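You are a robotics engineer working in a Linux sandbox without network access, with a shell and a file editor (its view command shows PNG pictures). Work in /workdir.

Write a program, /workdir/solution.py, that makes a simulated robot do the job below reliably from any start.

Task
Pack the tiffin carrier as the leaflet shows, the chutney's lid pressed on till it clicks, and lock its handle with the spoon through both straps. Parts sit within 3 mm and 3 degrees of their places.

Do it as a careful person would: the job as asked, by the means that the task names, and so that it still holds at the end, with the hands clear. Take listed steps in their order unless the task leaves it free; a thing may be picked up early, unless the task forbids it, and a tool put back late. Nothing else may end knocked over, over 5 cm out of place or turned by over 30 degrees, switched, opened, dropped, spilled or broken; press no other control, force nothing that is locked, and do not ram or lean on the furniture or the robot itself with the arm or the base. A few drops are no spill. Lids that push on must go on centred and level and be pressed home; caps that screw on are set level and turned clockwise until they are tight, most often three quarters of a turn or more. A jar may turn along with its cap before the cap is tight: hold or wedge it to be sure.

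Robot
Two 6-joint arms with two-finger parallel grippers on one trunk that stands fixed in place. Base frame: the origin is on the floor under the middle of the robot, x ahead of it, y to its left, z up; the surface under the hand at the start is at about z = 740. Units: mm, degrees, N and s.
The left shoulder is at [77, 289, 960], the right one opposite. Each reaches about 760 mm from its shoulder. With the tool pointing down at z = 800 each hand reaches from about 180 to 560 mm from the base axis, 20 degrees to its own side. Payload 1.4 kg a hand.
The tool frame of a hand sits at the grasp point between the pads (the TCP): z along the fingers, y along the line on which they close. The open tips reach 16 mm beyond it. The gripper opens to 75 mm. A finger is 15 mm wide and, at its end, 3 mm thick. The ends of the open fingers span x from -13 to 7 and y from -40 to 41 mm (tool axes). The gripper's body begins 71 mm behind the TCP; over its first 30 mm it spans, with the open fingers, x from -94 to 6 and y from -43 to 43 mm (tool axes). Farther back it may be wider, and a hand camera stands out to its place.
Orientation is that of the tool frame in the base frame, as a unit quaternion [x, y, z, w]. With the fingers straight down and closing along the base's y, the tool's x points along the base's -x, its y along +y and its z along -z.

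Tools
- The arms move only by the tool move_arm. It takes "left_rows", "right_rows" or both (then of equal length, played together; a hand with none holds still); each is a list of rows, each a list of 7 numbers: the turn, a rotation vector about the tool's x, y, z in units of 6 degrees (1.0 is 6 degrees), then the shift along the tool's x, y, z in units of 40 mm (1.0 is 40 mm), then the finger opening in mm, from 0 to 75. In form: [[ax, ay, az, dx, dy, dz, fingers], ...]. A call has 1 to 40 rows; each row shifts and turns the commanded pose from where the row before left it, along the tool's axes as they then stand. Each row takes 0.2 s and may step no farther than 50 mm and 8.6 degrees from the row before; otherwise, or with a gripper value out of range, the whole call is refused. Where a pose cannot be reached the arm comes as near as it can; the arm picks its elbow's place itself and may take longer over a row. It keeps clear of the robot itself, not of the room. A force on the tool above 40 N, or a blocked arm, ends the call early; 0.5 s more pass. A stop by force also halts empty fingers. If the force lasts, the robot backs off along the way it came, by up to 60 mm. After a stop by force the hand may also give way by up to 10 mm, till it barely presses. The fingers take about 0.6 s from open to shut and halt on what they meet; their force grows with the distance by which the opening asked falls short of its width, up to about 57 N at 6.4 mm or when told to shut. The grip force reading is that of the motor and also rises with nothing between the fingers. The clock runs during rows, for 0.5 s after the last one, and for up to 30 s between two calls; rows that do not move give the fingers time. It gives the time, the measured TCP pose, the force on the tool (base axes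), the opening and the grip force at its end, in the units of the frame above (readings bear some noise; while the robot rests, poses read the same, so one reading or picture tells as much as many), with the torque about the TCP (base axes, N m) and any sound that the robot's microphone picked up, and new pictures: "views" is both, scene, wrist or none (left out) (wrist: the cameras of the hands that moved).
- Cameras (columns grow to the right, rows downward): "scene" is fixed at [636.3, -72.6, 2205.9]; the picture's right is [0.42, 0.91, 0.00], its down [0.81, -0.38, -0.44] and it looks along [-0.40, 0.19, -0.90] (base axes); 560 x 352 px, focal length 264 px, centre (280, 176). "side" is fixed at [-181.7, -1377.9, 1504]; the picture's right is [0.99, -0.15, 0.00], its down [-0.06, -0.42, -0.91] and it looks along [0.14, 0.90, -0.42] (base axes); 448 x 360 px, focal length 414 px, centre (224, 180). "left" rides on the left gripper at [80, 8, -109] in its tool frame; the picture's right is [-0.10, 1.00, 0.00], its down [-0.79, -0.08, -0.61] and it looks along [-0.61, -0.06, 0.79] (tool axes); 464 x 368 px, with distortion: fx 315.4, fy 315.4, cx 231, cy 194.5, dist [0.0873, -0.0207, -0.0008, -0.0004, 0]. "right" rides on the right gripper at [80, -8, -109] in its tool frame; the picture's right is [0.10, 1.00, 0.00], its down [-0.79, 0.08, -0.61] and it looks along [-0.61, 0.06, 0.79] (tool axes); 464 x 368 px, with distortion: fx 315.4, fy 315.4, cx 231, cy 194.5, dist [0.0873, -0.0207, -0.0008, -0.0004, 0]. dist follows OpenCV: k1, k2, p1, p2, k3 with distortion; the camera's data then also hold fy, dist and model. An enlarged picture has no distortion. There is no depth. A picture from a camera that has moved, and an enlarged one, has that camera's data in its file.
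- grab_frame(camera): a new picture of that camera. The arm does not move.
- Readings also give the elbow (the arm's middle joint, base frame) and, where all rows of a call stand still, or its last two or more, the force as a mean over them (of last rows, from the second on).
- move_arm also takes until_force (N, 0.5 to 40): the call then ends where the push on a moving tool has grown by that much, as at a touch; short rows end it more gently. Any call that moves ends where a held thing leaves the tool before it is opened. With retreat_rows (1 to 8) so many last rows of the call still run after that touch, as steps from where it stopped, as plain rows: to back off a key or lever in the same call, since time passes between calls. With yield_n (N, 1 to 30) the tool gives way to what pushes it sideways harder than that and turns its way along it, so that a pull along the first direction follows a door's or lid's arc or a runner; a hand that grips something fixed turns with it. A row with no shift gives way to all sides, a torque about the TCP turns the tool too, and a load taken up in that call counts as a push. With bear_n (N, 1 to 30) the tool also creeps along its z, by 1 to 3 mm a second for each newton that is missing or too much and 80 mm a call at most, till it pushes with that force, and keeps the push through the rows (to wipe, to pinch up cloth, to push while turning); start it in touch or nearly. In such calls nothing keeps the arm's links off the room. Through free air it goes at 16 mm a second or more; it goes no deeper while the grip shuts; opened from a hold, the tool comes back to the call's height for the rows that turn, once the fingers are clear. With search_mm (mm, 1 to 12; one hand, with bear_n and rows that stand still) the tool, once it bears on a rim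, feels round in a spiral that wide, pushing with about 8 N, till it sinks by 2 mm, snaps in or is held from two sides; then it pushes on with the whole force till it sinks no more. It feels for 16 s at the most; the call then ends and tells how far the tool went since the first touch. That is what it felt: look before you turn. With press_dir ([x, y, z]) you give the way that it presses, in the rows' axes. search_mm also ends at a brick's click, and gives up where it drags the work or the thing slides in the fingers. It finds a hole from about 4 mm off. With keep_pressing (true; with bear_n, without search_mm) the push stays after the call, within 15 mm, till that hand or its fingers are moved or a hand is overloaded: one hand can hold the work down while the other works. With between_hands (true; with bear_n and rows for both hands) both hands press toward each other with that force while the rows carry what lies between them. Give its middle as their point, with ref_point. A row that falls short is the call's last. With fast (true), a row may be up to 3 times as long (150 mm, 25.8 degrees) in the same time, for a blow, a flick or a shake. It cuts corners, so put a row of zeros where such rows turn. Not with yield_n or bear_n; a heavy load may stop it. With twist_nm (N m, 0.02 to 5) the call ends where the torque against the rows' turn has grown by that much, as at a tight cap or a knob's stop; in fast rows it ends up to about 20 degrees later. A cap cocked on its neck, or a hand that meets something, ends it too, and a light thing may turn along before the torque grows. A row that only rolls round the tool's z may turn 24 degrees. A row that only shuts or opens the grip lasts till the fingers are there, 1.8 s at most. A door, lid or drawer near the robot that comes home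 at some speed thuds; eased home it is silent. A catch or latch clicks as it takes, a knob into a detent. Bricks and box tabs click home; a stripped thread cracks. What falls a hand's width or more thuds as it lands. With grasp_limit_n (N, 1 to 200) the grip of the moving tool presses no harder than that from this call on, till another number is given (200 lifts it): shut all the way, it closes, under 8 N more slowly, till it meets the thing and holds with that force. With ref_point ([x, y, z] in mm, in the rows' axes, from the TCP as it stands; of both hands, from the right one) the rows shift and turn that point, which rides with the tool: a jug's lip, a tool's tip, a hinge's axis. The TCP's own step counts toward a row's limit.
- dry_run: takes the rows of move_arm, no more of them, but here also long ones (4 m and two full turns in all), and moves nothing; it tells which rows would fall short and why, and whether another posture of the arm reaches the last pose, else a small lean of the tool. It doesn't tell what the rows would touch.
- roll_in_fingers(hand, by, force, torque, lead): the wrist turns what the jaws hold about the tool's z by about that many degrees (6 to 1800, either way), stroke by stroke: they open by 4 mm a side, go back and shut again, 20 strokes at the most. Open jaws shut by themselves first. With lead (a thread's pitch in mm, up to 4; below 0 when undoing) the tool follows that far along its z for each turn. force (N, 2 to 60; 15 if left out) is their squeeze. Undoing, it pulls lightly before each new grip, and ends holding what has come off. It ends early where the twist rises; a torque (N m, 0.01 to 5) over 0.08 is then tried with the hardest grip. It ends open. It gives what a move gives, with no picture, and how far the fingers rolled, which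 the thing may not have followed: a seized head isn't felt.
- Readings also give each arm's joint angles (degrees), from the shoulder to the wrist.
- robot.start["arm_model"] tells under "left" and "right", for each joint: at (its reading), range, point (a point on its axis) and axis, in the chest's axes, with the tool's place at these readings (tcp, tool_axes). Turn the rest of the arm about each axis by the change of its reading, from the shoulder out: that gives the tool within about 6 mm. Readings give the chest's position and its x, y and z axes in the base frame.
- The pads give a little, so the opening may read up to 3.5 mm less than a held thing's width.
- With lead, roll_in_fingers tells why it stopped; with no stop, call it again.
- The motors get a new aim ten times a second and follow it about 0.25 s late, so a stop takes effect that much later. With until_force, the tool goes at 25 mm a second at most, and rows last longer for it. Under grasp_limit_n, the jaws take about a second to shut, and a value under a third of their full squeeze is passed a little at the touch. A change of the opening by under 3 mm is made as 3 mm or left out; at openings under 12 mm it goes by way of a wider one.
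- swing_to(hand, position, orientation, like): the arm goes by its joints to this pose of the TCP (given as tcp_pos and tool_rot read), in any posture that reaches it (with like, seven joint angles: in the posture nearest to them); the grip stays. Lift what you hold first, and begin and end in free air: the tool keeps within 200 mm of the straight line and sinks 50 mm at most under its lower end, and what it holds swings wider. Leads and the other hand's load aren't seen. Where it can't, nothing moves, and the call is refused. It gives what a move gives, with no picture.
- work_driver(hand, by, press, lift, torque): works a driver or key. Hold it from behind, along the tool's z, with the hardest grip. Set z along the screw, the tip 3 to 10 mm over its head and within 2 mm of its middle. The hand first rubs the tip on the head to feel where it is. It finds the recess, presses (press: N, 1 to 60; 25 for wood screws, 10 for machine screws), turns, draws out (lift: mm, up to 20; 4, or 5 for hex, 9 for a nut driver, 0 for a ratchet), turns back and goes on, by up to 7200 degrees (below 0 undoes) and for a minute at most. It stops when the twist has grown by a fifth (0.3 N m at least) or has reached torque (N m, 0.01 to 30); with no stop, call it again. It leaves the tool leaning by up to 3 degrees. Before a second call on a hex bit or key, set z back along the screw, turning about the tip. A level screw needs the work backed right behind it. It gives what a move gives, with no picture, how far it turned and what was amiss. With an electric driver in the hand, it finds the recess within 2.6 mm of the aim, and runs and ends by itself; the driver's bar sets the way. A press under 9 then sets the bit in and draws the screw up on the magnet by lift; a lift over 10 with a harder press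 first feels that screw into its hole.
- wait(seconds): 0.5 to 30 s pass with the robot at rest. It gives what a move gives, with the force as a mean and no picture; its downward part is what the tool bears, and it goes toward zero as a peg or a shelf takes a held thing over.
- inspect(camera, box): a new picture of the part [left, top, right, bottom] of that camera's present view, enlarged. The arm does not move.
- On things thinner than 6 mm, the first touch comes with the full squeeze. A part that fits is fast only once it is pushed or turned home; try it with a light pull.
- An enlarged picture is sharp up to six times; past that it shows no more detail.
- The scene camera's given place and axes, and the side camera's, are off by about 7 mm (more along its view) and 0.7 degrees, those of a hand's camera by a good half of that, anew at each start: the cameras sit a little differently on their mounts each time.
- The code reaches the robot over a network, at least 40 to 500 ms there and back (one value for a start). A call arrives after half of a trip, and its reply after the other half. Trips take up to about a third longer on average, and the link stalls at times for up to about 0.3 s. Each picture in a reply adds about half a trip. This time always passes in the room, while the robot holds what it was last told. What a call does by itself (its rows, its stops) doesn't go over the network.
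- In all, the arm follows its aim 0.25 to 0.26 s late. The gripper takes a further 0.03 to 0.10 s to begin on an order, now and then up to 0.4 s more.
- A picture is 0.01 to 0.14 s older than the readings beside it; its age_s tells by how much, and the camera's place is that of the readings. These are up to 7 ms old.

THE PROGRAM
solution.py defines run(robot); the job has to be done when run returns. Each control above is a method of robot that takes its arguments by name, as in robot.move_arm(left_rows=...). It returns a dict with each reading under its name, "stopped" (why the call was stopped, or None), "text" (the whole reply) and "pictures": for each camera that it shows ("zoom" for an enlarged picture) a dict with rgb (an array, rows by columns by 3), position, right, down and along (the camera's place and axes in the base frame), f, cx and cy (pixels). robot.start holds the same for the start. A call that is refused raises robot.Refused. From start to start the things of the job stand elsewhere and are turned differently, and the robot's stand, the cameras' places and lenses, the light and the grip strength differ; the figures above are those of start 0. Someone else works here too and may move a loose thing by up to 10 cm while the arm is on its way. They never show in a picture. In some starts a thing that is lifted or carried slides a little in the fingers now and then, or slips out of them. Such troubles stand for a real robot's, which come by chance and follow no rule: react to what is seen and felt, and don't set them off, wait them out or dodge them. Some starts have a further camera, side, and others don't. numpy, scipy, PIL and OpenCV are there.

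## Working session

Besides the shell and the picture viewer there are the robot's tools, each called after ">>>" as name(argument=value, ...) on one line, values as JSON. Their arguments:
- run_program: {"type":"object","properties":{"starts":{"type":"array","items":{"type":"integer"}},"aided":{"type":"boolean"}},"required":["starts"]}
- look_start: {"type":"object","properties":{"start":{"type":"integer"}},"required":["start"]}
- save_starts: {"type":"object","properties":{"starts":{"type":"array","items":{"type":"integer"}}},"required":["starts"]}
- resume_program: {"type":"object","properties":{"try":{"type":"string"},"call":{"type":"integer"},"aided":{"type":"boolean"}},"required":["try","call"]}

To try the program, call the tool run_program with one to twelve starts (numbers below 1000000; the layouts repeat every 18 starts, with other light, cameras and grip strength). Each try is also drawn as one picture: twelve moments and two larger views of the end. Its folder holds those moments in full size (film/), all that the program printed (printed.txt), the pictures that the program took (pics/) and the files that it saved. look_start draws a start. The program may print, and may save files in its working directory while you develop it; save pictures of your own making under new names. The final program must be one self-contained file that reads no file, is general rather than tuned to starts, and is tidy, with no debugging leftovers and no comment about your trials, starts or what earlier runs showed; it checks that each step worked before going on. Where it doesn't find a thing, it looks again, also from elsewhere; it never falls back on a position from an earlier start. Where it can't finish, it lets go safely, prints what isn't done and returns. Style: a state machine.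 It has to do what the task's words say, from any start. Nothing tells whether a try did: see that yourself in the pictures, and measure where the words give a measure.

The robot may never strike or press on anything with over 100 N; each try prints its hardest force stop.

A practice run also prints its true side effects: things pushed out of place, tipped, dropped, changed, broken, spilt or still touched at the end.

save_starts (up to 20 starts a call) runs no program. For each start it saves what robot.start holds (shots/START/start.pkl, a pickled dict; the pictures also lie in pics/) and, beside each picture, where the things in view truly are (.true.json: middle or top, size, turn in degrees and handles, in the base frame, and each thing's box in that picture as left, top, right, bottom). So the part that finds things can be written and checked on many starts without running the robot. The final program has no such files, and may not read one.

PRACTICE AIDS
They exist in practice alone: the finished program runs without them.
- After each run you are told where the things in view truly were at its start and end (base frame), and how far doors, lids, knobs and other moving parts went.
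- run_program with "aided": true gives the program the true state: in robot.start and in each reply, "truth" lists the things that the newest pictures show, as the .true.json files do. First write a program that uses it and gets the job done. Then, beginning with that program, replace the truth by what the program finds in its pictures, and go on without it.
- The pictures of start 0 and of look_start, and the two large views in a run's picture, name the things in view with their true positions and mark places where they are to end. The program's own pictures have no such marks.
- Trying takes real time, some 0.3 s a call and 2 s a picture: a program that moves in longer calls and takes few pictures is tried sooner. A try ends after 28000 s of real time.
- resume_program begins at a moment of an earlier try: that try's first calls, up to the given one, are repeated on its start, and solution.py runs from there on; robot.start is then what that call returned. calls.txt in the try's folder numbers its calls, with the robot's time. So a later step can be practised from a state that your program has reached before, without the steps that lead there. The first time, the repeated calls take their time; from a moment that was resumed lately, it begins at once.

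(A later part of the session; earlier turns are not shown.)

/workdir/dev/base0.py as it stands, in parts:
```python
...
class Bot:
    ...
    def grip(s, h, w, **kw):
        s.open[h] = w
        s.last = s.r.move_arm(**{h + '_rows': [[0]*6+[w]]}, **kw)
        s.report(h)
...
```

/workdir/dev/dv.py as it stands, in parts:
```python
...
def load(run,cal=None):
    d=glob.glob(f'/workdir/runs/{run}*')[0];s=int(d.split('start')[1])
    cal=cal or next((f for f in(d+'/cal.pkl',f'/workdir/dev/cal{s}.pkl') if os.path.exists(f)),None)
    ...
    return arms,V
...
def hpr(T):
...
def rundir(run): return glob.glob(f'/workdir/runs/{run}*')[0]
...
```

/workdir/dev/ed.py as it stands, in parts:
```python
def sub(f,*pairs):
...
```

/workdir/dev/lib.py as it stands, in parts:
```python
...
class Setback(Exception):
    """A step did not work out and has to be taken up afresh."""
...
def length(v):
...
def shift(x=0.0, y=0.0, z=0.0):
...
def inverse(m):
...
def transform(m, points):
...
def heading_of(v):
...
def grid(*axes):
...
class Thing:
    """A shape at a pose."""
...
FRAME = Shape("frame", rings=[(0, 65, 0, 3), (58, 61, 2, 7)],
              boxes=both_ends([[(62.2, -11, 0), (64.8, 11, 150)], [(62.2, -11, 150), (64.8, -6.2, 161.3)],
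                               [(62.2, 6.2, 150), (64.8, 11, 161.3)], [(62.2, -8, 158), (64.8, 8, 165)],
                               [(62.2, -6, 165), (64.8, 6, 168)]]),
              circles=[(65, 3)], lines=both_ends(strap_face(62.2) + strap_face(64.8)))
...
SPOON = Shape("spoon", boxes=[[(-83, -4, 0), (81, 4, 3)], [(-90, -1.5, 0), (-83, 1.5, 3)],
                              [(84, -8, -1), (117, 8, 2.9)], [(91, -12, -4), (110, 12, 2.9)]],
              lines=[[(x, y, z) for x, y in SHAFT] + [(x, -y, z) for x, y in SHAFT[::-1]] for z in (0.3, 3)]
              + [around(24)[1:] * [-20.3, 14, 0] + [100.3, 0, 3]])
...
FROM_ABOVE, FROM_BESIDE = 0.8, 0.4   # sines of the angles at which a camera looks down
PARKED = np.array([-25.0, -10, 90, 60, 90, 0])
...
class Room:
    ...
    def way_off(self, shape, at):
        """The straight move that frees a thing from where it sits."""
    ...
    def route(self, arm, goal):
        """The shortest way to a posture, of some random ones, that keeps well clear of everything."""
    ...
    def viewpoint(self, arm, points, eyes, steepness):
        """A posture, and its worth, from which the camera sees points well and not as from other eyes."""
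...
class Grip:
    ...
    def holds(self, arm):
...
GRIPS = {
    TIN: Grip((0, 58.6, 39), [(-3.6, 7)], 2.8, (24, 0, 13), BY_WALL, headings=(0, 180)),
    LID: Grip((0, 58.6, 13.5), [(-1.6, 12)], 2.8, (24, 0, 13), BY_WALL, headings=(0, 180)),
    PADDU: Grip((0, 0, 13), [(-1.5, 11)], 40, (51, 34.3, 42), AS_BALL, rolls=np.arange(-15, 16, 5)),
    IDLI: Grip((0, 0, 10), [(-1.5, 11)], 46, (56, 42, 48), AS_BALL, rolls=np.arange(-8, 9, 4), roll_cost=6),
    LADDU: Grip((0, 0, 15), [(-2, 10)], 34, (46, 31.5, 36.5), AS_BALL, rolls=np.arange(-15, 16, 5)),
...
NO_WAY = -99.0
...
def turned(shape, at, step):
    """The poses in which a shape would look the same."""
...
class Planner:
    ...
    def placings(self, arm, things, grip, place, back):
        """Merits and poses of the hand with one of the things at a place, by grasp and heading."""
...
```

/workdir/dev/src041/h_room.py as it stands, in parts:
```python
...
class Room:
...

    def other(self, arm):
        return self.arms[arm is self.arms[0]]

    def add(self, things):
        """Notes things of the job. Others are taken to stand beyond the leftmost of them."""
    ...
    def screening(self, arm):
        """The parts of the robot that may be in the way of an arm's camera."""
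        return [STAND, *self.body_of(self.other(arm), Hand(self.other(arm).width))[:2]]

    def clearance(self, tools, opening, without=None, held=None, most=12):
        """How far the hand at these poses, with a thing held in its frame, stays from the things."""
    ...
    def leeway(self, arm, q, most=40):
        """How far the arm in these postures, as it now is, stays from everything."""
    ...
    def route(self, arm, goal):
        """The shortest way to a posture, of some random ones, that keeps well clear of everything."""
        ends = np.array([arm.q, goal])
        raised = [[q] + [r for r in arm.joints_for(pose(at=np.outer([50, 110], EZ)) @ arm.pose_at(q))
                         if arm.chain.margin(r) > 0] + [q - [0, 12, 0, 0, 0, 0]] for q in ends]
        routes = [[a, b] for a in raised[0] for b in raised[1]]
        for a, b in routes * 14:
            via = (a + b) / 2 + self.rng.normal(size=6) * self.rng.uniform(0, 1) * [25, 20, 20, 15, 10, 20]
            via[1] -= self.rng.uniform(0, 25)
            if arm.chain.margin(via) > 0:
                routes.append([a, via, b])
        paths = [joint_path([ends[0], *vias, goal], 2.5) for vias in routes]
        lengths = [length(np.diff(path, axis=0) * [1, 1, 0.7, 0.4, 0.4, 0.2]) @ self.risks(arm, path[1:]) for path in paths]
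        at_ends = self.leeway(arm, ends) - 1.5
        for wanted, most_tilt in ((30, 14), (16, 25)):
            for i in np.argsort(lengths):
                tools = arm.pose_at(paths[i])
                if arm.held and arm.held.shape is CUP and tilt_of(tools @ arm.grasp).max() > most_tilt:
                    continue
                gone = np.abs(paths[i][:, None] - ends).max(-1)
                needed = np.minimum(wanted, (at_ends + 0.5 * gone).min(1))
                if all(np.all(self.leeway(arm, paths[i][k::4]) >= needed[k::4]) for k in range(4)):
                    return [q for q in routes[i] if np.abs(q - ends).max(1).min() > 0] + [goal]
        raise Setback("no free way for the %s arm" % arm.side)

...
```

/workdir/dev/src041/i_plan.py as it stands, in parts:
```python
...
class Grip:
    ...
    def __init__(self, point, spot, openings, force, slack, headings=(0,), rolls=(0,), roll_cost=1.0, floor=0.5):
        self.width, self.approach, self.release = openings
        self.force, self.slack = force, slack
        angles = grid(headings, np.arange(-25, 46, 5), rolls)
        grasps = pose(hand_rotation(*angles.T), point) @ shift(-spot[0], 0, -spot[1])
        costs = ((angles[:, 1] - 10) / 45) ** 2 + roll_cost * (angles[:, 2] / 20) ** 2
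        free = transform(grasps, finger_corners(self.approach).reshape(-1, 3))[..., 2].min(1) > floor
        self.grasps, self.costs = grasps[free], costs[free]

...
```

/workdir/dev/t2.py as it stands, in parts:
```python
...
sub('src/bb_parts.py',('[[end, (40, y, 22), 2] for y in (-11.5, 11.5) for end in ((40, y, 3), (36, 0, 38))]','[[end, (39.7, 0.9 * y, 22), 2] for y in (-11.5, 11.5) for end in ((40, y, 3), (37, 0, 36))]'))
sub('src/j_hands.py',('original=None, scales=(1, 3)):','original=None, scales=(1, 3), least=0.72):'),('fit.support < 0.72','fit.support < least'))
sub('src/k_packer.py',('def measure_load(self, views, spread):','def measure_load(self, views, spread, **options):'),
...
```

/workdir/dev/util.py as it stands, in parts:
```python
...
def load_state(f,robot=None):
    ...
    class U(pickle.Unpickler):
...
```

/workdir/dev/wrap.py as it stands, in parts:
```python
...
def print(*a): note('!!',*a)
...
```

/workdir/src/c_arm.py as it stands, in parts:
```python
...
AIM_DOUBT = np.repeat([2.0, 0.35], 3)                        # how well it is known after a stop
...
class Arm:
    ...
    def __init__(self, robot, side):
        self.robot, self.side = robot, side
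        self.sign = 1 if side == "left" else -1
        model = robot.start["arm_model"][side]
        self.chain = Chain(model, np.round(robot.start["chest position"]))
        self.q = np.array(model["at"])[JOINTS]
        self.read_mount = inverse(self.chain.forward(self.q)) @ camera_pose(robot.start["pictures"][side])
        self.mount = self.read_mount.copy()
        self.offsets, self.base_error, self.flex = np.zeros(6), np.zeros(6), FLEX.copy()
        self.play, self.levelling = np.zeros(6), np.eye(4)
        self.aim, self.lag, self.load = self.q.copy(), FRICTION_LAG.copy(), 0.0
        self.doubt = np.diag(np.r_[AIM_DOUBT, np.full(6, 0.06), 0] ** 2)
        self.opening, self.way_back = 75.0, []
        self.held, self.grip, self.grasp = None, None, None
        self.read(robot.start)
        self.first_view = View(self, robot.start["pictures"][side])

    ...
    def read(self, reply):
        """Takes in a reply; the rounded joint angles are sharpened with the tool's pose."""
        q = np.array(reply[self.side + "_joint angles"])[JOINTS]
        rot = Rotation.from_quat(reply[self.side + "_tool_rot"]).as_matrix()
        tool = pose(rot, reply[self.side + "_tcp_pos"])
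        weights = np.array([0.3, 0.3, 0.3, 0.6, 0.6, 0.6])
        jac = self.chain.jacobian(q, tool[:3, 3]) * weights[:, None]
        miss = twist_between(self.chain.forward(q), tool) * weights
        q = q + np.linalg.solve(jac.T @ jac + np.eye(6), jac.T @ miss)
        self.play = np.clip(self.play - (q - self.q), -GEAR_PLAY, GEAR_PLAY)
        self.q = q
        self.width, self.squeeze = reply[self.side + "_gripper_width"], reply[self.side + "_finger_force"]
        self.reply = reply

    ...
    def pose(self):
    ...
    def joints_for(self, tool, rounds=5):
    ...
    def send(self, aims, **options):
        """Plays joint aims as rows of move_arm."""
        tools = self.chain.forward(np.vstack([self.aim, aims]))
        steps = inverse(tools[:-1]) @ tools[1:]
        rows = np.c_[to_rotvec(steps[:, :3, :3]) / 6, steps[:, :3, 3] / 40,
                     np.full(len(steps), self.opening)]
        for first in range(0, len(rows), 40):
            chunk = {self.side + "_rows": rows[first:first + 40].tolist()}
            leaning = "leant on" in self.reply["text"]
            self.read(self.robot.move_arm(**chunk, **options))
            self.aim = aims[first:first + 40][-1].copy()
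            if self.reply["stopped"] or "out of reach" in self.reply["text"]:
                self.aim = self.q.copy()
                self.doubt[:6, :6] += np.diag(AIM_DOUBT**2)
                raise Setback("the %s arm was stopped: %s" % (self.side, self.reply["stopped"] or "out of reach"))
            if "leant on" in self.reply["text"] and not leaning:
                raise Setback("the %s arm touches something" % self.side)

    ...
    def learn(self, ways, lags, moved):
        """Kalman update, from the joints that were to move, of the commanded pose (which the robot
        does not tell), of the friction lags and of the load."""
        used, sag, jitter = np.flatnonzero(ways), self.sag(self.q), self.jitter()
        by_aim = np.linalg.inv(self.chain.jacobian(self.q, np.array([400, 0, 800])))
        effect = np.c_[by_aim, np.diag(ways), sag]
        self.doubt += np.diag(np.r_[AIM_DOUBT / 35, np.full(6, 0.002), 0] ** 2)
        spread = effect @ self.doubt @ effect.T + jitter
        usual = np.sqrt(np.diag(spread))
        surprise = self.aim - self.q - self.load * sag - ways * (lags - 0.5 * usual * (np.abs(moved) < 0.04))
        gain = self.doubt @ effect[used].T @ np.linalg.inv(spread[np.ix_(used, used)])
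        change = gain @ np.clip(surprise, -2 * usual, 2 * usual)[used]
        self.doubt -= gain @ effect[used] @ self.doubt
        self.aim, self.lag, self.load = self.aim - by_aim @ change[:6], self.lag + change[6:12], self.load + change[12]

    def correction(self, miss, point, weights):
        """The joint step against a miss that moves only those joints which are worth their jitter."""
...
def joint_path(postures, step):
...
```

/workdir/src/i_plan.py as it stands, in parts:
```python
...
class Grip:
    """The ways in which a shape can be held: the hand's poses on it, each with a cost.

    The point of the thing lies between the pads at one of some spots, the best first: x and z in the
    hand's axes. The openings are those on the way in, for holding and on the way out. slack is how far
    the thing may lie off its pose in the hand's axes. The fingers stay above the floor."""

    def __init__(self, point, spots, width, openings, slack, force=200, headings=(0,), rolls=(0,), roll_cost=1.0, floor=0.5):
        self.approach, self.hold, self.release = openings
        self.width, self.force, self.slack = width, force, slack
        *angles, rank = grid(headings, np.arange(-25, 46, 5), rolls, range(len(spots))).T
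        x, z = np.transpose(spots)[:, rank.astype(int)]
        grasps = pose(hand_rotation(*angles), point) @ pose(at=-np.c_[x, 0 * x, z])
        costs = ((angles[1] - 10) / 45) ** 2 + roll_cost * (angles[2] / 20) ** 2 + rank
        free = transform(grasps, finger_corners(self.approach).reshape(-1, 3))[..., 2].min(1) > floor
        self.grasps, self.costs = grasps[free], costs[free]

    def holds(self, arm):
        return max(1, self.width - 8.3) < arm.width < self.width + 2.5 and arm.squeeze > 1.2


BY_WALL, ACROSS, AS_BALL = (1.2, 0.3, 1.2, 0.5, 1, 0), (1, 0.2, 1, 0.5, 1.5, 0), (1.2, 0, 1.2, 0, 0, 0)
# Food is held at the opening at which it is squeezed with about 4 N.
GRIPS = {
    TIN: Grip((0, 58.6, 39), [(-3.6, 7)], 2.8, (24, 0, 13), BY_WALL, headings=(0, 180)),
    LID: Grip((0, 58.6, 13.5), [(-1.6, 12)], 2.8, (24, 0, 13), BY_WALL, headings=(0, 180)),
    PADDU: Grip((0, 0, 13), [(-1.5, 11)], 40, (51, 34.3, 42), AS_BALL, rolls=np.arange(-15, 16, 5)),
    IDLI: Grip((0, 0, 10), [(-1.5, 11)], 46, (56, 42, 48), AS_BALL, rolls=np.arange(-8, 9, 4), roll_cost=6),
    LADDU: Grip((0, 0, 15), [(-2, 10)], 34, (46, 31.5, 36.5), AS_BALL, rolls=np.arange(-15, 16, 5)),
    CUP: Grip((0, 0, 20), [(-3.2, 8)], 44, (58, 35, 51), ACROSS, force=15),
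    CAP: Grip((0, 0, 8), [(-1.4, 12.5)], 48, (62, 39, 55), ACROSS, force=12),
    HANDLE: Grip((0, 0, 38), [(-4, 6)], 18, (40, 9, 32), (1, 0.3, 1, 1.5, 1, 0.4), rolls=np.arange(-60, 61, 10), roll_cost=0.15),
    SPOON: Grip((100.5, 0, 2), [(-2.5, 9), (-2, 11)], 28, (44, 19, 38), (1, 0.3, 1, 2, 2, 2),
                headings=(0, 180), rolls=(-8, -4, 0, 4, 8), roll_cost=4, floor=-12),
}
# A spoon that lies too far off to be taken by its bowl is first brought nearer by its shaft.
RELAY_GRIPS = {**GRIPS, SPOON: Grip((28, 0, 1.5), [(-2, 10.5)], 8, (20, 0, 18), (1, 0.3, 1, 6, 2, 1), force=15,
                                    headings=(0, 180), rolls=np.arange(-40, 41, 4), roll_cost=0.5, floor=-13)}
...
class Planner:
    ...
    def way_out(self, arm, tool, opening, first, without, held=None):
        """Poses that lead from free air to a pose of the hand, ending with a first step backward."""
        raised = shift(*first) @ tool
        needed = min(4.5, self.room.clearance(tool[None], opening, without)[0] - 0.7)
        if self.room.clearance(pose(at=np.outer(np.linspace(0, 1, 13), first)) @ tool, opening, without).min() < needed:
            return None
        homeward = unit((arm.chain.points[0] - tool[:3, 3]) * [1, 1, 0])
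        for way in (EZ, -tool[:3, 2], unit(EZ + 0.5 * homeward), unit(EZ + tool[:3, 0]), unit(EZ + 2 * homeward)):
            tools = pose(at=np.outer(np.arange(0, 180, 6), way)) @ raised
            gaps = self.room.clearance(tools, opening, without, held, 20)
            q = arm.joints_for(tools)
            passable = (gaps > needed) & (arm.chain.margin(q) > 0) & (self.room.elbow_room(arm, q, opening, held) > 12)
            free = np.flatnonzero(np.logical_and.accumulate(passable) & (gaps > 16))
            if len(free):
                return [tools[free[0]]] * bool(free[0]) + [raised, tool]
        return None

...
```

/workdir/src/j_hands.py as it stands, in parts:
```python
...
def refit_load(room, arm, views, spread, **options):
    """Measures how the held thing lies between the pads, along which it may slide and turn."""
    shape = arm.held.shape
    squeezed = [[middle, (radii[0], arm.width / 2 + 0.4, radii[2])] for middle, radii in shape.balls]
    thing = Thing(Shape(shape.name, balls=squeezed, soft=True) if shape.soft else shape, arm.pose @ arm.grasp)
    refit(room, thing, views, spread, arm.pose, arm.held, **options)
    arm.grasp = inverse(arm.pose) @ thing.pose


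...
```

```bash
cd /workdir; cat > dev/sq.py <<'E'
import pickle,sys,glob,re
for d in sorted(sum((glob.glob('/workdir/runs/%s*'%a) for a in sys.argv[1:]),[])):
    try: C=pickle.load(open(d+'/calls.pkl','rb'))
    except Exception as e: continue
    mv=[l.split('spoon')[1].strip() for l in open(d+'/trace.txt') if 'MOVE 16' in l]
    if not mv: continue
    print(d.split('/')[-1],mv);i=0;C=[c for c in C if 'left_gripper_width' in c[2]]
    while i<len(C):
        n,k,o=C[i];s='left' if 'left_rows' in k else 'right'
        if 'grasp_limit_n' in k and 18.5<k[s+'_rows'][0][6]<19.5:
            op=19;out=[];t0=o['time'];last=None;j=i
            while j<len(C) and not(s+'_rows' in C[j][1] and C[j][1][s+'_rows'][0][6]>op+1):
                o=C[j][2];v=(o[s+'_gripper_width'],o[s+'_finger_force'])
                if last is None or abs(v[0]-last[0])>.15: out.append('%.0fs:%.1f/%.0f%s'%(o['time']-t0,*v,'!'*bool(o['stopped'])));last=v
                j+=1
            print('   ',k['grasp_limit_n'],' '.join(out[:9]),'end %.0fs %.1f/%.0f'%(o['time']-t0,*v));i=j
        else: i+=1
E
python3 dev/sq.py 02 03 04; for s in 25 27 31; do grep -E "F[0-9]+ spoon " runs/044_start$s/trace.txt | tail -19 | awk '{$3="";print}' | cut -c1-100; echo; done
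```

```text
035_start0 ['r 90,25,-5 101,25,-5 m-0.5']
    200 0s:25.7/55 end 74s 25.7/55
037_start0 ['r 90,25,-5 101,25,-5 m-0.5']
    200 0s:25.7/55 end 193s 25.7/54
038_start0 ['r 90,25,-5 101,25,-5 m-0.5']
    200 0s:26.3/56 5s:25.9/54 69s:25.7/54 end 123s 25.7/54
039_start1 ['r 83,10,0 86,10,0 m-0.2']
    200 0s:26.4/54 end 137s 26.4/54
039_start2 ['r 92,10,-5 98,10,-5 m-0.3']
    200 0s:25.8/52 end 125s 25.8/52
039_start6 ['r 90,10,-5 110,10,-5 m-0.3']
    200 0s:26.4/57 25s:26.0/55 end 204s 26.0/54
041_start22 ['r 83,15,-5 86,15,-5 m-0.3']
    200 0s:25.9/49 end 123s 25.9/49
041_start29 ['r 89,5,-20 73,5,-20 m-1.3']
    200 0s:19.1/0 end 0s 19.1/0
042_start21 ['r 91,0,-24 90,0,-24 m-7.8 RELAY', 'r -89,0,24 -60,0,24 m-9.6 RELAY', 'r 90,0,-28 90,0,-28 m-16.4 RELAY', 'r -94,0,24 -60,0,24 m-12.8 RELAY']
043_start21 ['r 91,0,-24 90,0,-24 m-9.2 RELAY', 'r 90,-1,0 79,0,0 m-0.4', 'r 89,-1,0 75,0,0 m-2.9']
    200 0s:26.5/59 end 163s 26.5/59
    200 0s:26.4/57 end 137s 26.4/57
044_start25 ['r 85,30,0 11,30,0 m-0.5']
    200 0s:26.3/57 end 133s 26.3/57
044_start27 ['r 90,10,0 88,10,0 m-0.2']
    200 0s:26.6/43 end 124s 26.6/43
044_start31 ['r 106,0,-12 90,0,-12 m-2.4 RELAY', 'r 90,4,0 68,5,0 m-0.4']
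    200 0s:26.6/53 end 121s 26.6/53
044_start32 ['r -96,10,4 151,10,4 m-0.4']
    200 0s:26.4/53 end 58s 26.4/54
044_start34 ['r 86,10,-8 94,10,-8 m-0.9', 'r -69,-7,0 120,-5,0 m-0.4 RELAY']
    200 0s:26.0/57 13s:25.6/56 23s:24.8/52 38s:19.2/0! end 46s 19.2/0
968 F207  [201] [516.3 -28.4 755.7] d [0.3 1.6 -0.2 0 0 -0.1] sup 1.00 seen 0.80 [0.1 0.5 0.4 0 0 0.
971 F208  [202] [516.3 -31 757.1] d [0 -1.2 0.6 0 0 0.1] sup 1.00 seen 0.80 [0.1 0.5 0.3 0 0 0.1]
981 F209  [203] [514.9 -52.4 816.8] d [0.7 -0.2 -1 -0.4 0.1 -0.5] sup 0.97 seen 0.63 [0.3 0.1 0.4 0.
991 F214  [205, 206] [307.8 120.3 884.4] d [0.8 -1.5 -3.7 -1.5 1.4 0.6] sup 0.97 seen 1.26 [0.5 0.8 
1000 F217  [207, 208] [315.6 126.3 890.2] d [-0.3 0.3 -1.9 0 0.8 0.1] sup 0.92 seen 0.51 [0.3 0.4 0.
1005 F218  [209] [316.2 126.8 891.6] d [-0.3 0 -0.4 0 0.3 0.] sup 0.96 seen 0.30 [0.2 0.3 0.2 0.1 0.
1008 F219  [210] [327.6 128.5 892.] d [-0.3 0.1 -0.3 0 0.2 0.] sup 1.00 seen 0.31 [0.2 0.3 0.2 0.1 0
1027 F222  [211, 212] [446.8 152.6 891.2] d [0 0.9 -1.7 -0.2 1 0.2] sup 0.82 seen 0.50 [0.3 0.4 0.4 
1027 F223  [211, 212] [446.9 153.1 891.6] d [0.1 1.4 -1.4 -0.6 1.2 -0.2] sup 0.80 seen 0.49 [0.5 0.8
1029 F224  [213] [447.4 152 891.8] d [-0.1 -0.1 -0.5 -0.1 0.2 -0.] sup 0.93 seen 0.22 [0.3 0.3 0.3 0
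1031 F225  [214] [451.7 152.6 893.2] d [0 -0.2 0.2 0 0 -0.] sup 1.00 seen 0.23 [0.2 0.3 0.3 0.1 0.1 
1047 F229  [215, 216] [483.6 158.6 889.1] d [-0.9 0.3 -0.2 0.2 -0.1 -0.9] sup 0.98 seen 1.38 [0.2 0.

415 F59  rest [100, 102, 103, 101, 94, 108] [556.9 -200.2 739.5] d [-0.3 0.2 0.1 0 0 -0.3] sup 0.97 
415 F60  [102, 103, 101, 108, 110, 94] [557.1 -190.1 754.9] d [-0.7 0.3 0 0 0 -0.2] sup 0.99 seen 4.
476 F75  rest [137, 129, 140, 132, 133, 134] [557.2 -200.3 739.2] d [0.3 -0.1 -0.4 0 0 -0.] sup 1.00
476 F76  [137, 140, 134, 133, 132, 139] [557.4 -190.5 755.] d [0.3 -0.4 0.2 0 0 0.1] sup 0.99 seen 3
1188 F272  [267] [557.9 -191.7 755.3] d [0.4 -1.2 0.3 0 0 0.] sup 0.99 seen 0.84 [0.1 0.4 0.5 0 0 0.
1193 F273  [268] [558.3 -191.5 755.6] d [0.4 0.2 0.3 0 0 -0.1] sup 1.00 seen 0.72 [0.1 0.4 0.5 0 0 0
1201 F274  [269] [558.5 -198.8 818.] d [0.8 0.5 -2.4 -1.6 1.1 -0.6] sup 1.00 seen 0.38 [0.3 0.1 0.4 
1209 F279  [271, 272] [491.3 -188.3 885.9] d [0.3 -1.1 -1.2 -0.1 0.1 -0.5] sup 0.99 seen 1.41 [0.4 0
1216 F282  [273, 274] [490 -175 890.4] d [-0.5 1.6 -1.2 -0.9 -0.2 0.3] sup 0.99 seen 0.59 [0.2 0.4 0
1219 F283  [275] [491 -176.4 892.1] d [0.1 0.1 -0.3 -0.2 0 -0.] sup 0.98 seen 0.28 [0.2 0.3 0.3 0.1 
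1221 F284  [276] [491 -165.3 893.2] d [0.2 0.2 0.2 0 0 -0.] sup 1.00 seen 0.30 [0.2 0.3 0.2 0.1 0.1 
1242 F287  [277, 278] [497.4 -44.7 890.7] d [0.4 -1.4 -2 -1.1 0.1 -0.1] sup 0.91 seen 0.51 [0.2 0.4 
1247 F288  [279] [498.4 -44 890.8] d [0.2 0.2 -0.8 -0.4 0 -0.1] sup 1.00 seen 0.26 [0.2 0.3 0.2 0.1 
1252 F289  [280] [497.2 -42.8 891.7] d [0 0 -0.5 -0.2 0 -0.] sup 1.00 seen 0.27 [0.2 0.3 0.2 0.1 0.1
1255 F290  [281] [496.4 -37.2 891.8] d [0.1 0.1 -0.4 -0.2 0 -0.] sup 0.98 seen 0.28 [0.2 0.3 0.2 0.1
1268 F294  [282, 283] [498.1 -6.1 889.2] d [-0.6 -0.3 -0.2 0.4 -0.2 0.2] sup 1.00 seen 1.37 [0.1 0.2

1117 F238  [213] [558.7 -89.4 821.8] d [0.7 0.7 0.3 1.5 -4.3 0.2] sup 1.00 seen 0.26 [0.2 0.1 0.5 0.
1119 F239  [214] [250.8 121.6 806.] d [-0.9 -0.1 -0.1 0.1 3.7 0.2] sup 1.00 seen 0.26 [0.2 0.1 0.3 0
1139 F240  [216, 217, 215] [248.4 117.7 743.3] d [-0.6 4.8 1.3 -1 0 -0.] sup 1.00 seen 2.55 [0.1 0.3
1139 F241  [216, 217, 215] [248.5 118 743.6] d [-0.5 -6.9 -11.4 -0.9 0 -0.] sup 1.00 seen 2.55 [0.1 
1139 F242  [217, 215, 216] [181.4 29.5 738.2] d [1.4 0.6 -3.8 -0.2 0.2 2.7] sup 0.77 seen 1.70 [0.3 
1139 F243  [217, 215, 216] [248.2 36.3 743.8] d [2.2 4.4 1.8 -0.1 0 2.7] sup 0.56 seen 1.88 [0.2 0.6
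1139 F244  [217, 216, 215] [268.3 -19.3 741.7] d [1.3 2.9 -0.3 -0.4 -0.5 -4.6] sup 0.82 seen 0.63 [0
1139 F245  [217, 215, 216] [246.3 53.7 758.6] d [-2.7 3.8 3.6 0.2 0 2.5] sup 0.57 seen 2.05 [0.2 0.6
1144 F246  [218] [248.7 117.7 743.2] d [0.3 0 -0.1 0 0 0.] sup 1.00 seen 0.82 [0.1 0.3 0.5 0 0 0.1]
1147 F247  [219] [248.5 118.1 743.1] d [-0.2 0.3 0 0 0 0.2] sup 1.00 seen 0.62 [0.1 0.4 0.5 0 0 0.1]
1158 F248  [220] [248.6 115.5 805.3] d [0.7 -0.8 -3.1 -1.4 -1 -0.2] sup 0.97 seen 0.35 [0.3 0.1 0.4 
1167 F253  [222, 223] [375.2 -67.6 881.7] d [1.5 -2.4 -2.7 -0.7 0.2 -0.5] sup 0.96 seen 1.23 [0.4 0.
1174 F256  [224, 225] [376.6 -54.9 890.3] d [-0.5 0.7 -1.4 -0.9 0.7 0.5] sup 0.95 seen 0.56 [0.2 0.4
1178 F257  [226] [377.1 -54.7 892.8] d [0.4 0.2 -0.3 -0.2 0.1 -0.1] sup 0.98 seen 0.28 [0.2 0.3 0.2 
1181 F258  [227] [381.5 -44.3 891.6] d [0.5 0.3 -0.4 -0.3 0.1 -0.1] sup 1.00 seen 0.31 [0.2 0.3 0.2 
1199 F261  [228, 229] [425 70 891.8] d [-1.1 1.3 -2.1 -1.1 0.8 0.7] sup 0.92 seen 0.49 [0.2 0.4 0.4 
1202 F262  [230] [426.1 68.2 892.9] d [0 0 -0.4 -0.2 0.1 0.] sup 1.00 seen 0.19 [0.3 0.3 0.3 0.1 0.1
1206 F263  [231] [428.8 74.7 892.5] d [-0.2 0.1 -0.6 -0.3 0.1 0.] sup 0.98 seen 0.24 [0.3 0.3 0.3 0.
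1224 F267  [232, 233] [439.3 104.6 890.3] d [-0.5 -0.9 0.8 0.2 -0.3 -0.3] sup 0.99 seen 1.37 [0.1 0.
```

```bash
cd /workdir; cp -r src dev/src044; cat dev/ed.py; cat src/g_find.py; cat dev/t37.py; cat dev/util.py | head -40
```

```text
def sub(f,*pairs):
    f='/workdir/'+f;s=open(f).read()
    for a,b in pairs:
        assert a in s,(f,a)
        s=s.replace(a,b)
    open(f,'w').write(s)
def between(f,a,b,new):
    f='/workdir/'+f;s=open(f).read();i=s.index(a);j=s.index(b,i+1) if b else len(s)
    open(f,'w').write(s[:i]+new+s[j:])
# ----------------------------------------------------------------------------------------------
# Finding things: patches of the right colour and size seen from above, then their outlines
# ----------------------------------------------------------------------------------------------

TABLE_TINT = (0, 0, -0.1), (0.09, 0.09, 0.35)
STEEL = (0.16, 0.05, 0.7), (0.09, 0.09, 0.45)
# For each shape: its tint with that tint's spread, and the height on it at which it shows.
COLOURS = {
    FRAME: (*STEEL, 3), TIN: (*STEEL, 47), LID: (*STEEL, 17), SPOON: (*STEEL, 2),
    HANDLE: ((0.12, 0.07, -0.55), (0.1, 0.1, 0.25), 38), REST: ((0.5, -0.3, -0.3), (0.15, 0.25, 0.45), 3),
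    PADDU: ((0.64, -0.52, -0.4), (0.15, 0.22, 0.4), 13), IDLI: ((0.18, 0.04, 0.73), (0.08, 0.08, 0.28), 10),
    LADDU: ((0.41, -1.25, 0.33), (0.15, 0.55, 0.35), 15), CUP: ((-0.12, -0.88, 0.29), (0.08, 0.25, 0.3), 25),
    CAP: ((-0.65, -0.43, 0.46), (0.24, 0.14, 0.3), 11)}
CONTENTS = (CUP, CAP, PADDU, IDLI, LADDU)
ROUND = (TIN, LID, *CONTENTS)
WHOLE_TABLE = np.array([[150, -580], [880, 720]])
CELL = 3.0


def table_colour(views):
    spots = grid(np.arange(250, 650, 10), np.arange(-300, 500, 10), [TABLE_Z])
    pixels = [view.project(spots) for view in views]
    return np.median(np.vstack([sample(view.smooth, p[view.shows(p)]) for view, p in zip(views, pixels)]), axis=0)


def likeness(colour, views, spots):
    """How well what is seen at some spots agrees with a colour, from 0 to 1."""
    tint, spread = colour[:2]
    total, count = np.zeros(len(spots)), np.full(len(spots), 1e-3)
    for view in views:
        forward, _, steepness = unit(view.pose[:3, 3] - spots).T
        past_stand = (spots[:, 0] - STAND_X) * steepness + (STAND_Z - spots[:, 2]) * forward > 0
        index = np.flatnonzero((steepness > 0.5) & past_stand)
        pixels = view.project(spots[index])
        seen = view.shows(pixels)
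        index, weight = index[seen], steepness[index[seen]] ** 4
        total[index] += weight * np.exp(-0.5 * np.sum(((view.tints(pixels[seen]) - tint) / spread) ** 2, 1))
        count[index] += weight
    return total / count


def patches(shape, views, area, z):
    """Poses at which a shape would cover a patch of its colour, with their scores."""
    xs, ys = (np.arange(low, high, CELL) for low, high in np.clip(area, *WHOLE_TABLE).T)
    height = COLOURS[shape][2]
    field = likeness(COLOURS[shape], views, grid(xs, ys, [z + height])).reshape(len(xs), -1).astype(np.float32)
    steps = CELL * np.arange(-int(shape.radius / CELL) - 4, int(shape.radius / CELL) + 5)
    cells, disc = grid(steps, steps, [height]), shape in ROUND or shape is FRAME
    yaws, scores = [0] if disc else np.arange(0, 360 if shape is SPOON else 180, 3), []
    for yaw in yaws:
        gaps = length(cells[:, :2]) - shape.radius if disc else shape.distance(cells @ turn(EZ, yaw))
        inside, beside = gaps < 0.5, (gaps > 2) & (gaps < 10)
        kernel = (inside / inside.sum() - beside / beside.sum()).reshape(len(steps), -1)
        scores.append(cv2.filter2D(field, -1, kernel, borderType=cv2.BORDER_CONSTANT))
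    best, turns = np.max(scores, 0), np.argmax(scores, 0)
    peaks = 10 + np.argwhere(((best == ndimage.maximum_filter(best, 13)) & (best > 0.12))[10:-10, 10:-10])
    return [(best[i, j], upright([xs[i], ys[j], z], yaws[turns[i, j]])) for i, j in peaks]


def best_views(views, thing, count):
    points = transform(thing.pose, thing.shape.skin[::5])
    worth = [view.shows(view.project(points)).mean() ** 2 * unit(view.pose[:3, 3] - thing.middle)[2]
             / length(view.pose[:3, 3] - thing.middle) for view in views]
    return [views[i] for i in np.argsort(worth)[::-1][:count]]


def likely_poses(shape, views, others, area, levels=()):
    """The patches that none of the other things accounts for, the best first."""
    levels = [TABLE_Z + 2, *levels] + [TABLE_Z + 15] * (shape is SPOON)
    free = [(score, guess) for z in levels for score, guess in patches(shape, views, area, z)
            if not any(overlap(Thing(shape, guess), thing) for thing in others)]
    return sorted(free, key=lambda patch: -patch[0])


def find(shape, views, others, count=1, area=WHOLE_TABLE, near=None, levels=()):
    """Up to so many things of a shape that are none of the others, and not far from a place."""
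    rated = []
    for score, guess in likely_poses(shape, views, others, area, levels)[:count + 5]:
        chosen = best_views(views, Thing(shape, guess), 6)
        tilt = 0.8 * (shape is SPOON)
        spread = [3, 3, 2.5, tilt, tilt, 0 if shape in ROUND else 2]
        if shape is FRAME:
            guess = with_straps(Fit(FRAME_FOOT, guess, chosen, spread).pose, chosen)
        fit = Fit(shape, guess, chosen, spread, others)
        far = 0 if near is None else np.clip((length(fit.pose[:3, 3] - near) - 480) / 150, 0, 0.4)
        merit = fit.support + score - far
        if fit.support > 0.75 and fit.seen > 0.4 and merit > 1.17:
            rated.append((merit + fit.support, Thing(shape, fit.pose)))
    things = []
    for _, thing in sorted(rated, key=lambda item: -item[0]):
        if not any(overlap(thing, other) for other in things):
            things.append(thing)
    return things[:count]


def overlap(thing, other):
    fits_in = other.shape in (TIN, LID, FRAME) and thing.shape in CONTENTS
    if fits_in or {thing.shape, other.shape} == {SPOON, REST}:
        return False
    return min(other.distance(thing.pose[:3, 3]), thing.distance(other.pose[:3, 3])) < 8


def with_straps(foot, views):
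    """The pose of the frame, given that of its round foot: turned so that its straps lie on edges."""
    def on_edges(at):
        return EdgeProfiles(STRAP_EDGES, at, views, np.zeros(6), at, (), 0).nearest(np.zeros(7), 2.5)[1].sum()

    return max((foot @ upright([0, 0, 0], yaw) for yaw in range(0, 180, 2)), key=on_edges)


def find_carrier(rim_height, views, others, area):
    """The pose of the frame, from the ring of edges that the uppermost rim on it makes."""
    xs, ys = (np.arange(low, high, 1.5) for low, high in np.transpose(area))
    spots, field = grid(xs, ys, [TABLE_Z + rim_height]), 0
    for view in views:
        slope = np.sqrt(sum(np.sum(d**2, -1) for d in np.gradient(view.smooth, axis=(0, 1)))) / view.grain
        field += sample(np.float32(slope**2 / (slope**2 + 9)), view.project(spots)) * view.shows(view.project(spots))
    ring = np.float32(np.abs(1.5 * np.hypot(*np.ogrid[-45:46, -45:46]) - 59) < 2)
    scores = cv2.filter2D(np.float32(field).reshape(len(xs), -1), -1, ring - ring.mean(), borderType=cv2.BORDER_CONSTANT)
    peaks = np.flatnonzero(scores == ndimage.maximum_filter(scores, 13))
    for x, y, _ in spots[peaks[np.argsort(-scores.flat[peaks])[:8]]]:
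        stack = Thing(Shape("stack", rings=[(0, 58, 0, rim_height)]), shift(x, y, TABLE_Z))
        if not any(overlap(stack, other) for other in others):
            fit = Fit(FRAME, with_straps(stack.pose, views), views, [2, 2, 1, 0, 0, 2], [stack, *others])
            if fit.support > 0.75 and fit.seen > 0.3:
                return fit.pose
    return None


def levelling(things):
    """The small correction of the calibrated frame that puts the things' feet on the table."""
    feet = np.array([thing.pose[:3, 3] for thing in things if not thing.shape.soft and thing.shape is not SPOON])
    middle = feet.mean(0)
    spots = feet[:, :2] - middle[:2]
    slope = np.linalg.solve(spots.T @ spots + 60**2 * np.eye(2), spots.T @ feet[:, 2])
    return pose(from_rotvec(np.degrees([-slope[1], slope[0], 0])), [*middle[:2], TABLE_Z]) @ shift(*-middle)


def find_leaflet(points, rng):
    """The leaflet's stand, from the features that lie in a plane leaning away from the robot."""
    points = points[np.all((points > [500, -600, TABLE_Z + 5]) & (points < [1200, 600, 1100]), axis=1)]
    a, b, c = points[rng.integers(0, len(points), (3, 300))]
    normals = unit(np.cross(b - a, c - a))
    inside = np.abs(np.einsum("nij,nj->ni", points - a[:, None], normals)) < 3
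    sheet = points[inside[np.argmax(inside.sum(1) * (np.abs(normals[:, 0]) > 0.3))]]
    normal = np.linalg.svd(sheet - sheet.mean(0), full_matrices=False)[2][2]
    normal = normal * np.sign(normal[2])
    across = unit(np.cross(EZ, normal))
    at = pose(np.c_[across, np.cross(normal, across), normal], sheet.mean(0))
    low, high = np.percentile(transform(inverse(at), sheet), [0.5, 99.5], axis=0)
    return Thing(Shape("leaflet", boxes=[[low - [35, 80, 60], high + [35, 35, 0]]]), at)


def bare_spots(views, things):
    """Spots where nothing but known things stands, with the radius that is flat there."""
    xs, ys = (np.arange(low, high, 5) for low, high in WHOLE_TABLE.T)
    spots = grid(xs, ys, [TABLE_Z])
    steel = [thing for thing in things if thing.shape in (TIN, LID, HANDLE, CUP, CAP)]
    bare = (likeness(TABLE_TINT, views, spots) > 0.4) | (gap_to(steel, spots, 20) < 15)
    bare = ndimage.median_filter(bare.reshape(len(xs), -1), 3)
    radii = 5 * ndimage.distance_transform_edt(np.pad(bare, 1))[1:-1, 1:-1]
    table = np.c_[spots, radii.ravel()].reshape(len(xs), -1, 4)[::4, ::4].reshape(-1, 4)
    spots = np.vstack([table] + [[*thing.pose[:3, 3], 32] for thing in things if thing.shape.soft])
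    return spots[:, :3], spots[:, 3]


from dv import *
for r,c in(('041_start21',1149),('041_start29',1000),('041_start22',1125)):
    f=min(glob.glob(f'/workdir/runs/{r}/state*choose*'),key=lambda f:abs(int(os.path.basename(f)[5:9])-c));p,_=load_state(f)
    for a in p.arms: a.q=PARKED.copy()
    p.number=16;sp=[t for t in p.room.things if t.shape is SPOON];t0=time.time()
    m,d=p.planner.plan(sp,p.target(),True)
    print(r,d,m and (m.arm.side,hpr(m.to_thing[-1]),hpr(m.to_place[-1]),m.to_place[-1][:3,3],m.merit),time.time()-t0)
    if m and not d:
        sp[0].pose=m.to_place[-1]@inverse(m.grasp);m,d=p.planner.plan(sp,p.target(),True)
        print('   ',sp[0].pose[:3,3],heading_of(sp[0].pose[:3,0]),d,m and (m.arm.side,hpr(m.to_thing[-1]),hpr(m.to_place[-1]),m.to_thing[-1][:3,3],m.merit))
import pickle, os
PARK=np.array([-25,-10,90,60,90,0.])
LOG=[];KEPT=[]
def calibrated(robot,s):
    arms=[Arm(robot,h) for h in('left','right')]
    for a,c in zip(arms,pickle.load(open(f'/workdir/dev/cal{s}.pkl','rb'))): a.offsets,a.base_error,a.flex,a.mount=c
    return arms
NV=[0,0]
def keep(v,tag,**kw):
    LOG.append(dict({k:x for k,x in v.__dict__.items() if k not in('arm','screening')},side=v.arm.side,tag=tag,**kw));KEPT.append(v);NV[0]+=1
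    if len(LOG)>=16: save(10)
    return v
def save(n=99):
    for e,v in zip(LOG,KEPT): e['scr']=[(t.shape.opening,t.pose) for t in v.screening[2:]];e['pose']=v.pose;e['hand']=v.hand
    pickle.dump(LOG[:n],open('log%03d.pkl'%NV[1],'wb'));NV[1]+=1;del LOG[:n],KEPT[:n]
def zoom(a,p,r,tag,**kw):
    cam=a.pose@a.mount;l=transform(inverse(cam),np.array(p,float));f=l[:2]/l[2];r2=f@f
    u=315.4*f*(1+.0873*r2-.0207*r2*r2)+[231,194.5];h=max(31,315.4*r/l[2])*np.array([1.26,1])
    return keep(a.look(np.r_[np.maximum(u-h,0),np.minimum(u+h,[464,368])]),tag,**kw)
def viewq(a,target,eye,zmin=950,n=30000,seed=0):
    rng=np.random.default_rng(seed);target=np.array(target,float)
    E=eye+rng.normal(size=(n,3))*rng.uniform(0,80,(n,1));d=unit(target-E)
    l=unit(np.c_[rng.uniform(-.4,.4,n),rng.uniform(-.42,-.25,n),np.ones(n)])
    def basis(z,x): x=unit(x-z*(x*z).sum(-1,keepdims=True));return np.stack([x,np.cross(z,x),z],-1)
    T=pose(basis(d,rng.normal(size=(n,3)))@basis(l,EX).swapaxes(1,2),E)@inverse(a.mount)
    q=a.chain.backward(T);ok=(a.chain.margin(q)>8)&(transform(T,[[0,0,16],[-94,0,-71],[100,0,-109],[-44,0,-200]])[:,:,2].min(1)>zmin)
    i=np.argmin(np.where(ok,length(E-eye)+.2*np.nan_to_num(np.abs(q-a.q).max(1)),1e9));return a.joints_for(T[i])
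def safe_swing(a,q,zmin=940):
    for via in ([],[np.r_[(q[0]+a.q[0])/2,-10,80,50,90,(q[5]+a.q[5])/2]]):
        z=a.chain.forward(joint_path([a.q,*via,q],4))[:,2,3]
        if z.min()>=min(zmin,z[0],z[-1])-1: break
    a.swing(*via,q);a.robot.wait(seconds=.5)
def load_scene(arms,room,s):
    d=pickle.load(open(f'/workdir/dev/scene{s}.pkl','rb'));SH={x.name:x for x in COLOURS}
    for a,c in zip(arms,d['arms']): a.__dict__.update(c)
    room.things=[Thing(SH[n],p) for n,p in d['things']];room.bare=(np.vstack([d['bare'][0]]+[t.pose[:3,3] for t in room.things if t.shape.soft]),np.r_[d['bare'][1],[32 for t in room.things if t.shape.soft]]);room.frame=room.things[0];room.floor=TABLE_Z
    room.fixtures[1:]=[Thing(Shape('leaflet',boxes=d['leaf'][0]),d['leaf'][1]),Thing(NEIGHBOURS,shift(0,max(t.skin[:,1].max() for t in room.things),TABLE_Z))]
def _named():
    g=globals();return {n:o for n,o in g.items() if isinstance(o,(Shape,Thing)) or isinstance(o,type) and o.__module__==Shape.__module__}
def dump_state(obj,f,robot):
```

```bash
cd /workdir/dev; export OMP_NUM_THREADS=1 OPENBLAS_NUM_THREADS=1; cat > e_1.py <<'E'
from ed import *
sub('src/i_plan.py',
("hand's axes. The openings are those on the way in, for holding and on the way out. slack is how far\n    the thing may lie off its pose in the hand's axes. The fingers stay above the floor.",
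 "hand's axes. The openings are those on the way in and on the way out. slack is how far the thing\n    may lie off its pose in the hand's axes. The fingers stay above the floor."),
("        self.approach, self.hold, self.release = openings\n        self.width, self.force, self.slack = width, force, slack",
 "        self.approach, self.release = openings\n        self.width, self.hold, self.force, self.slack = width, max(0, width - 10), force, slack"),
("return max(1, self.width - 8.3) < arm.width < self.width + 2.5 and arm.squeeze > 1.2","return self.hold + 0.8 < arm.width < self.width + 2.5"),
("# Food is held at the opening at which it is squeezed with about 4 N.\n","# The fingers pass a low force limit by a few newtons, so that for food is well under what dents it.\n"),
("(24, 0, 13)","(24, 13)"),("(51, 34.3, 42), AS_BALL,","(51, 42), AS_BALL, force=3,"),("(56, 42, 48), AS_BALL,","(56, 48), AS_BALL, force=3,"),
("(46, 31.5, 36.5), AS_BALL,","(46, 36.5), AS_BALL, force=2,"),("(58, 35, 51)","(58, 51)"),("(62, 39, 55)","(62, 55)"),("(40, 9, 32)","(40, 32)"),
("(44, 19, 38)","(44, 38)"),("(20, 0, 18)","(20, 18)"),("rolls=(-8, -4, 0, 4, 8), roll_cost=4","rolls=(-4, 0, 4), roll_cost=25"),("[(-2, 10.5)]","[(-2, 12)]"),
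("free = np.flatnonzero(np.logical_and.accumulate(passable) & (gaps > 16))",
 "gaps = np.minimum(gaps, self.room.clearance(tools, 75, without, most=20))\n            free = np.flatnonzero(np.logical_and.accumulate(passable) & (gaps > 16))"))
sub('src/c_arm.py',
("""                self.aim = self.q.copy()
                self.doubt[:6, :6] += np.diag(AIM_DOUBT**2)
""","""                for arm in (self, self.twin):
                    arm.aim = arm.q.copy()
                    arm.doubt[:6, :6] += np.diag(AIM_DOUBT**2)
"""),
("self.held, self.grip, self.grasp = None, None, None","self.twin, self.held, self.grip, self.grasp = None, None, None, None"),
("""        self.doubt -= gain @ effect[used] @ self.doubt
""","""        self.doubt -= gain @ effect[used] @ self.doubt
        if not self.way_back and length((surprise / usual)[used]) > 6:
            self.doubt[:6, :6] += np.diag(AIM_DOUBT**2)
"""))
sub('src/h_room.py',
("""
    def other(self, arm):
        return self.arms[arm is self.arms[0]]
""","""        arms[0].twin, arms[1].twin = arms[::-1]
"""),("self.other(arm)","arm.twin"),
("""        paths = [joint_path([ends[0], *vias, goal], 2.5) for vias in routes]
""","""        at_ends = self.leeway(arm, ends) - 1.5
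        paths = [joint_path([ends[0], *vias, goal], np.clip(at_ends.min() / 6, 0.8, 2.5)) for vias in routes]
"""),("""        at_ends = self.leeway(arm, ends) - 1.5
        for wanted""","        for wanted"))
E
python3 e_1.py; grep -n "other(" ../src/*.py; sed -n 40,60p util.py; cat build.py | head -30
```

```text
def dump_state(obj,f,robot):
    ids={id(o):n for n,o in _named().items()};ids[id(robot)]='robot'
    class Pk(pickle.Pickler):
        def persistent_id(s,o): return ids.get(id(o))
    with open(f,'wb') as h: Pk(h).dump(obj)
def load_state(f,robot=None):
    d=dict(_named(),robot=robot)
    class M:
        def __new__(c,*a): return Move(*a) if len(a)==8 else Move(*a[:2],None,*a[2:])
    d['Move']=M
    class U(pickle.Unpickler):
        def persistent_load(s,n): return d[n]
    return U(open(f,'rb')).load()
import sys,glob
s=''.join(open(f).read() for f in sorted(glob.glob('/workdir/src/*.py')))
open('/workdir/dev/lib.py','w').write(s)
if sys.argv[1:]!=['-']:
    open('/workdir/solution.py','w').write(s.rstrip('\n')+'\n'+''.join('\n\n'+open(f).read() for f in sys.argv[1:]))
```

```bash
cd /workdir/dev; export OMP_NUM_THREADS=1 OPENBLAS_NUM_THREADS=1; cat > e_2.py <<'E'
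from ed import *
sub('src/c_arm.py',
("""            self.read(self.robot.move_arm(**chunk, **options))
""","""            self.read(self.robot.move_arm(**chunk, **options))
            self.twin.read(self.reply)
"""),("""        self.width, self.squeeze = reply[self.side + "_gripper_width"], reply[self.side + "_finger_force"]
        self.reply = reply""","""        self.width, self.reply = reply[self.side + "_gripper_width"], reply"""))
sub('src/j_hands.py',("""    shape = arm.held.shape
    squeezed""","""    shape = arm.held.shape
    if not arm.grip.holds(arm):
        raise Setback("the %s has slipped out of the fingers" % shape.name)
    squeezed"""))
sub('dev/util.py',("    return U(open(f,'rb')).load()","    r=U(open(f,'rb')).load();a,b=r[0].arms;a.twin,b.twin=b,a\n    return r"))
E
python3 e_2.py; python3 build.py -; cat > t38.py <<'E'
from dv import *
for r in sys.argv[1:]:
    fs=sorted(glob.glob(rundir(r)+'/state*choose*'))
    for f in fs:
        p,_=load_state(f)
        if 15 in p.packed: break
    else: p,_=load_state(fs[0])
    for a in p.arms: a.q=PARKED.copy()
    print(r,p.room.frame.pose[:3,3])
    for at in turned(FRAME,p.room.frame.pose,180):
        place=at@shift(0,0,150);back=p.room.way_off(SPOON,place)
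        for a in p.arms:
            m,t=p.planner.placings(a,[Thing(SPOON,at)],GRIPS[SPOON],place,back);i=np.unravel_index(m.argmax(),m.shape);T=shift(*back)@t[i]
            s=''
            if m.max()>NO_WAY:
                a.q=a.joints_for(T);a.held=Thing(SPOON,shift(*back)@place);a.grasp=inverse(T)@a.held.pose;a.width=a.opening=26
                pts=transform(a.held.pose, grid(np.r_[-120:-60:10, -60:101:40], [-8, 8], [4, 14]));b=a.twin
                for k in range(4):
                    q,w=p.room.viewpoint(b,pts,[],(FROM_ABOVE,FROM_BESIDE)[k%2])
                    try: p.room.route(b,q);s+=' ok%.1f'%w
                    except Exception as e: s+=' NO%.1f'%w
                a.q=PARKED.copy();a.held=None;a.width=a.opening=75
            print('  X=%.0f'%heading_of(at[:3,0]),a.side,'%.2f'%m.max(),hpr(t[i]),T[:3,3],s)
E
python3 t38.py 044_start32 044_start25
```

```text
044_start32 [409.03  11.5  740.2 ]
  X=151 left -0.10 [-29, 10, 0] [159.51 148.22 900.63]  ok1.7 ok1.8 ok1.7 ok1.8
  X=151 right -0.10 [151, 10, 0] [166.57 144.36 900.63]  NO-inf NO-inf NO-inf NO-inf
  X=-29 left -99.00 [-29, 10, 0] [ 651.5  -121.35  900.63] 
  X=-29 right -99.00 [-29, 10, 0] [ 651.5  -121.35  900.63] 
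044_start25 [483.7  157.91 739.38]
  X=-169 left -0.10 [11, 10, 0] [204.33 103.99 899.81]  ok1.5 ok1.7 ok1.5 ok1.6
  X=-169 right -0.35 [11, 30, 0] [201.74 103.49 897.92]  ok1.3 ok1.7 ok1.3 ok1.6
  X=11 left -99.00 [-169, 10, 0] [763.07 211.84 899.81] 
  X=11 right -99.00 [-169, 10, 0] [763.07 211.84 899.81] 
```

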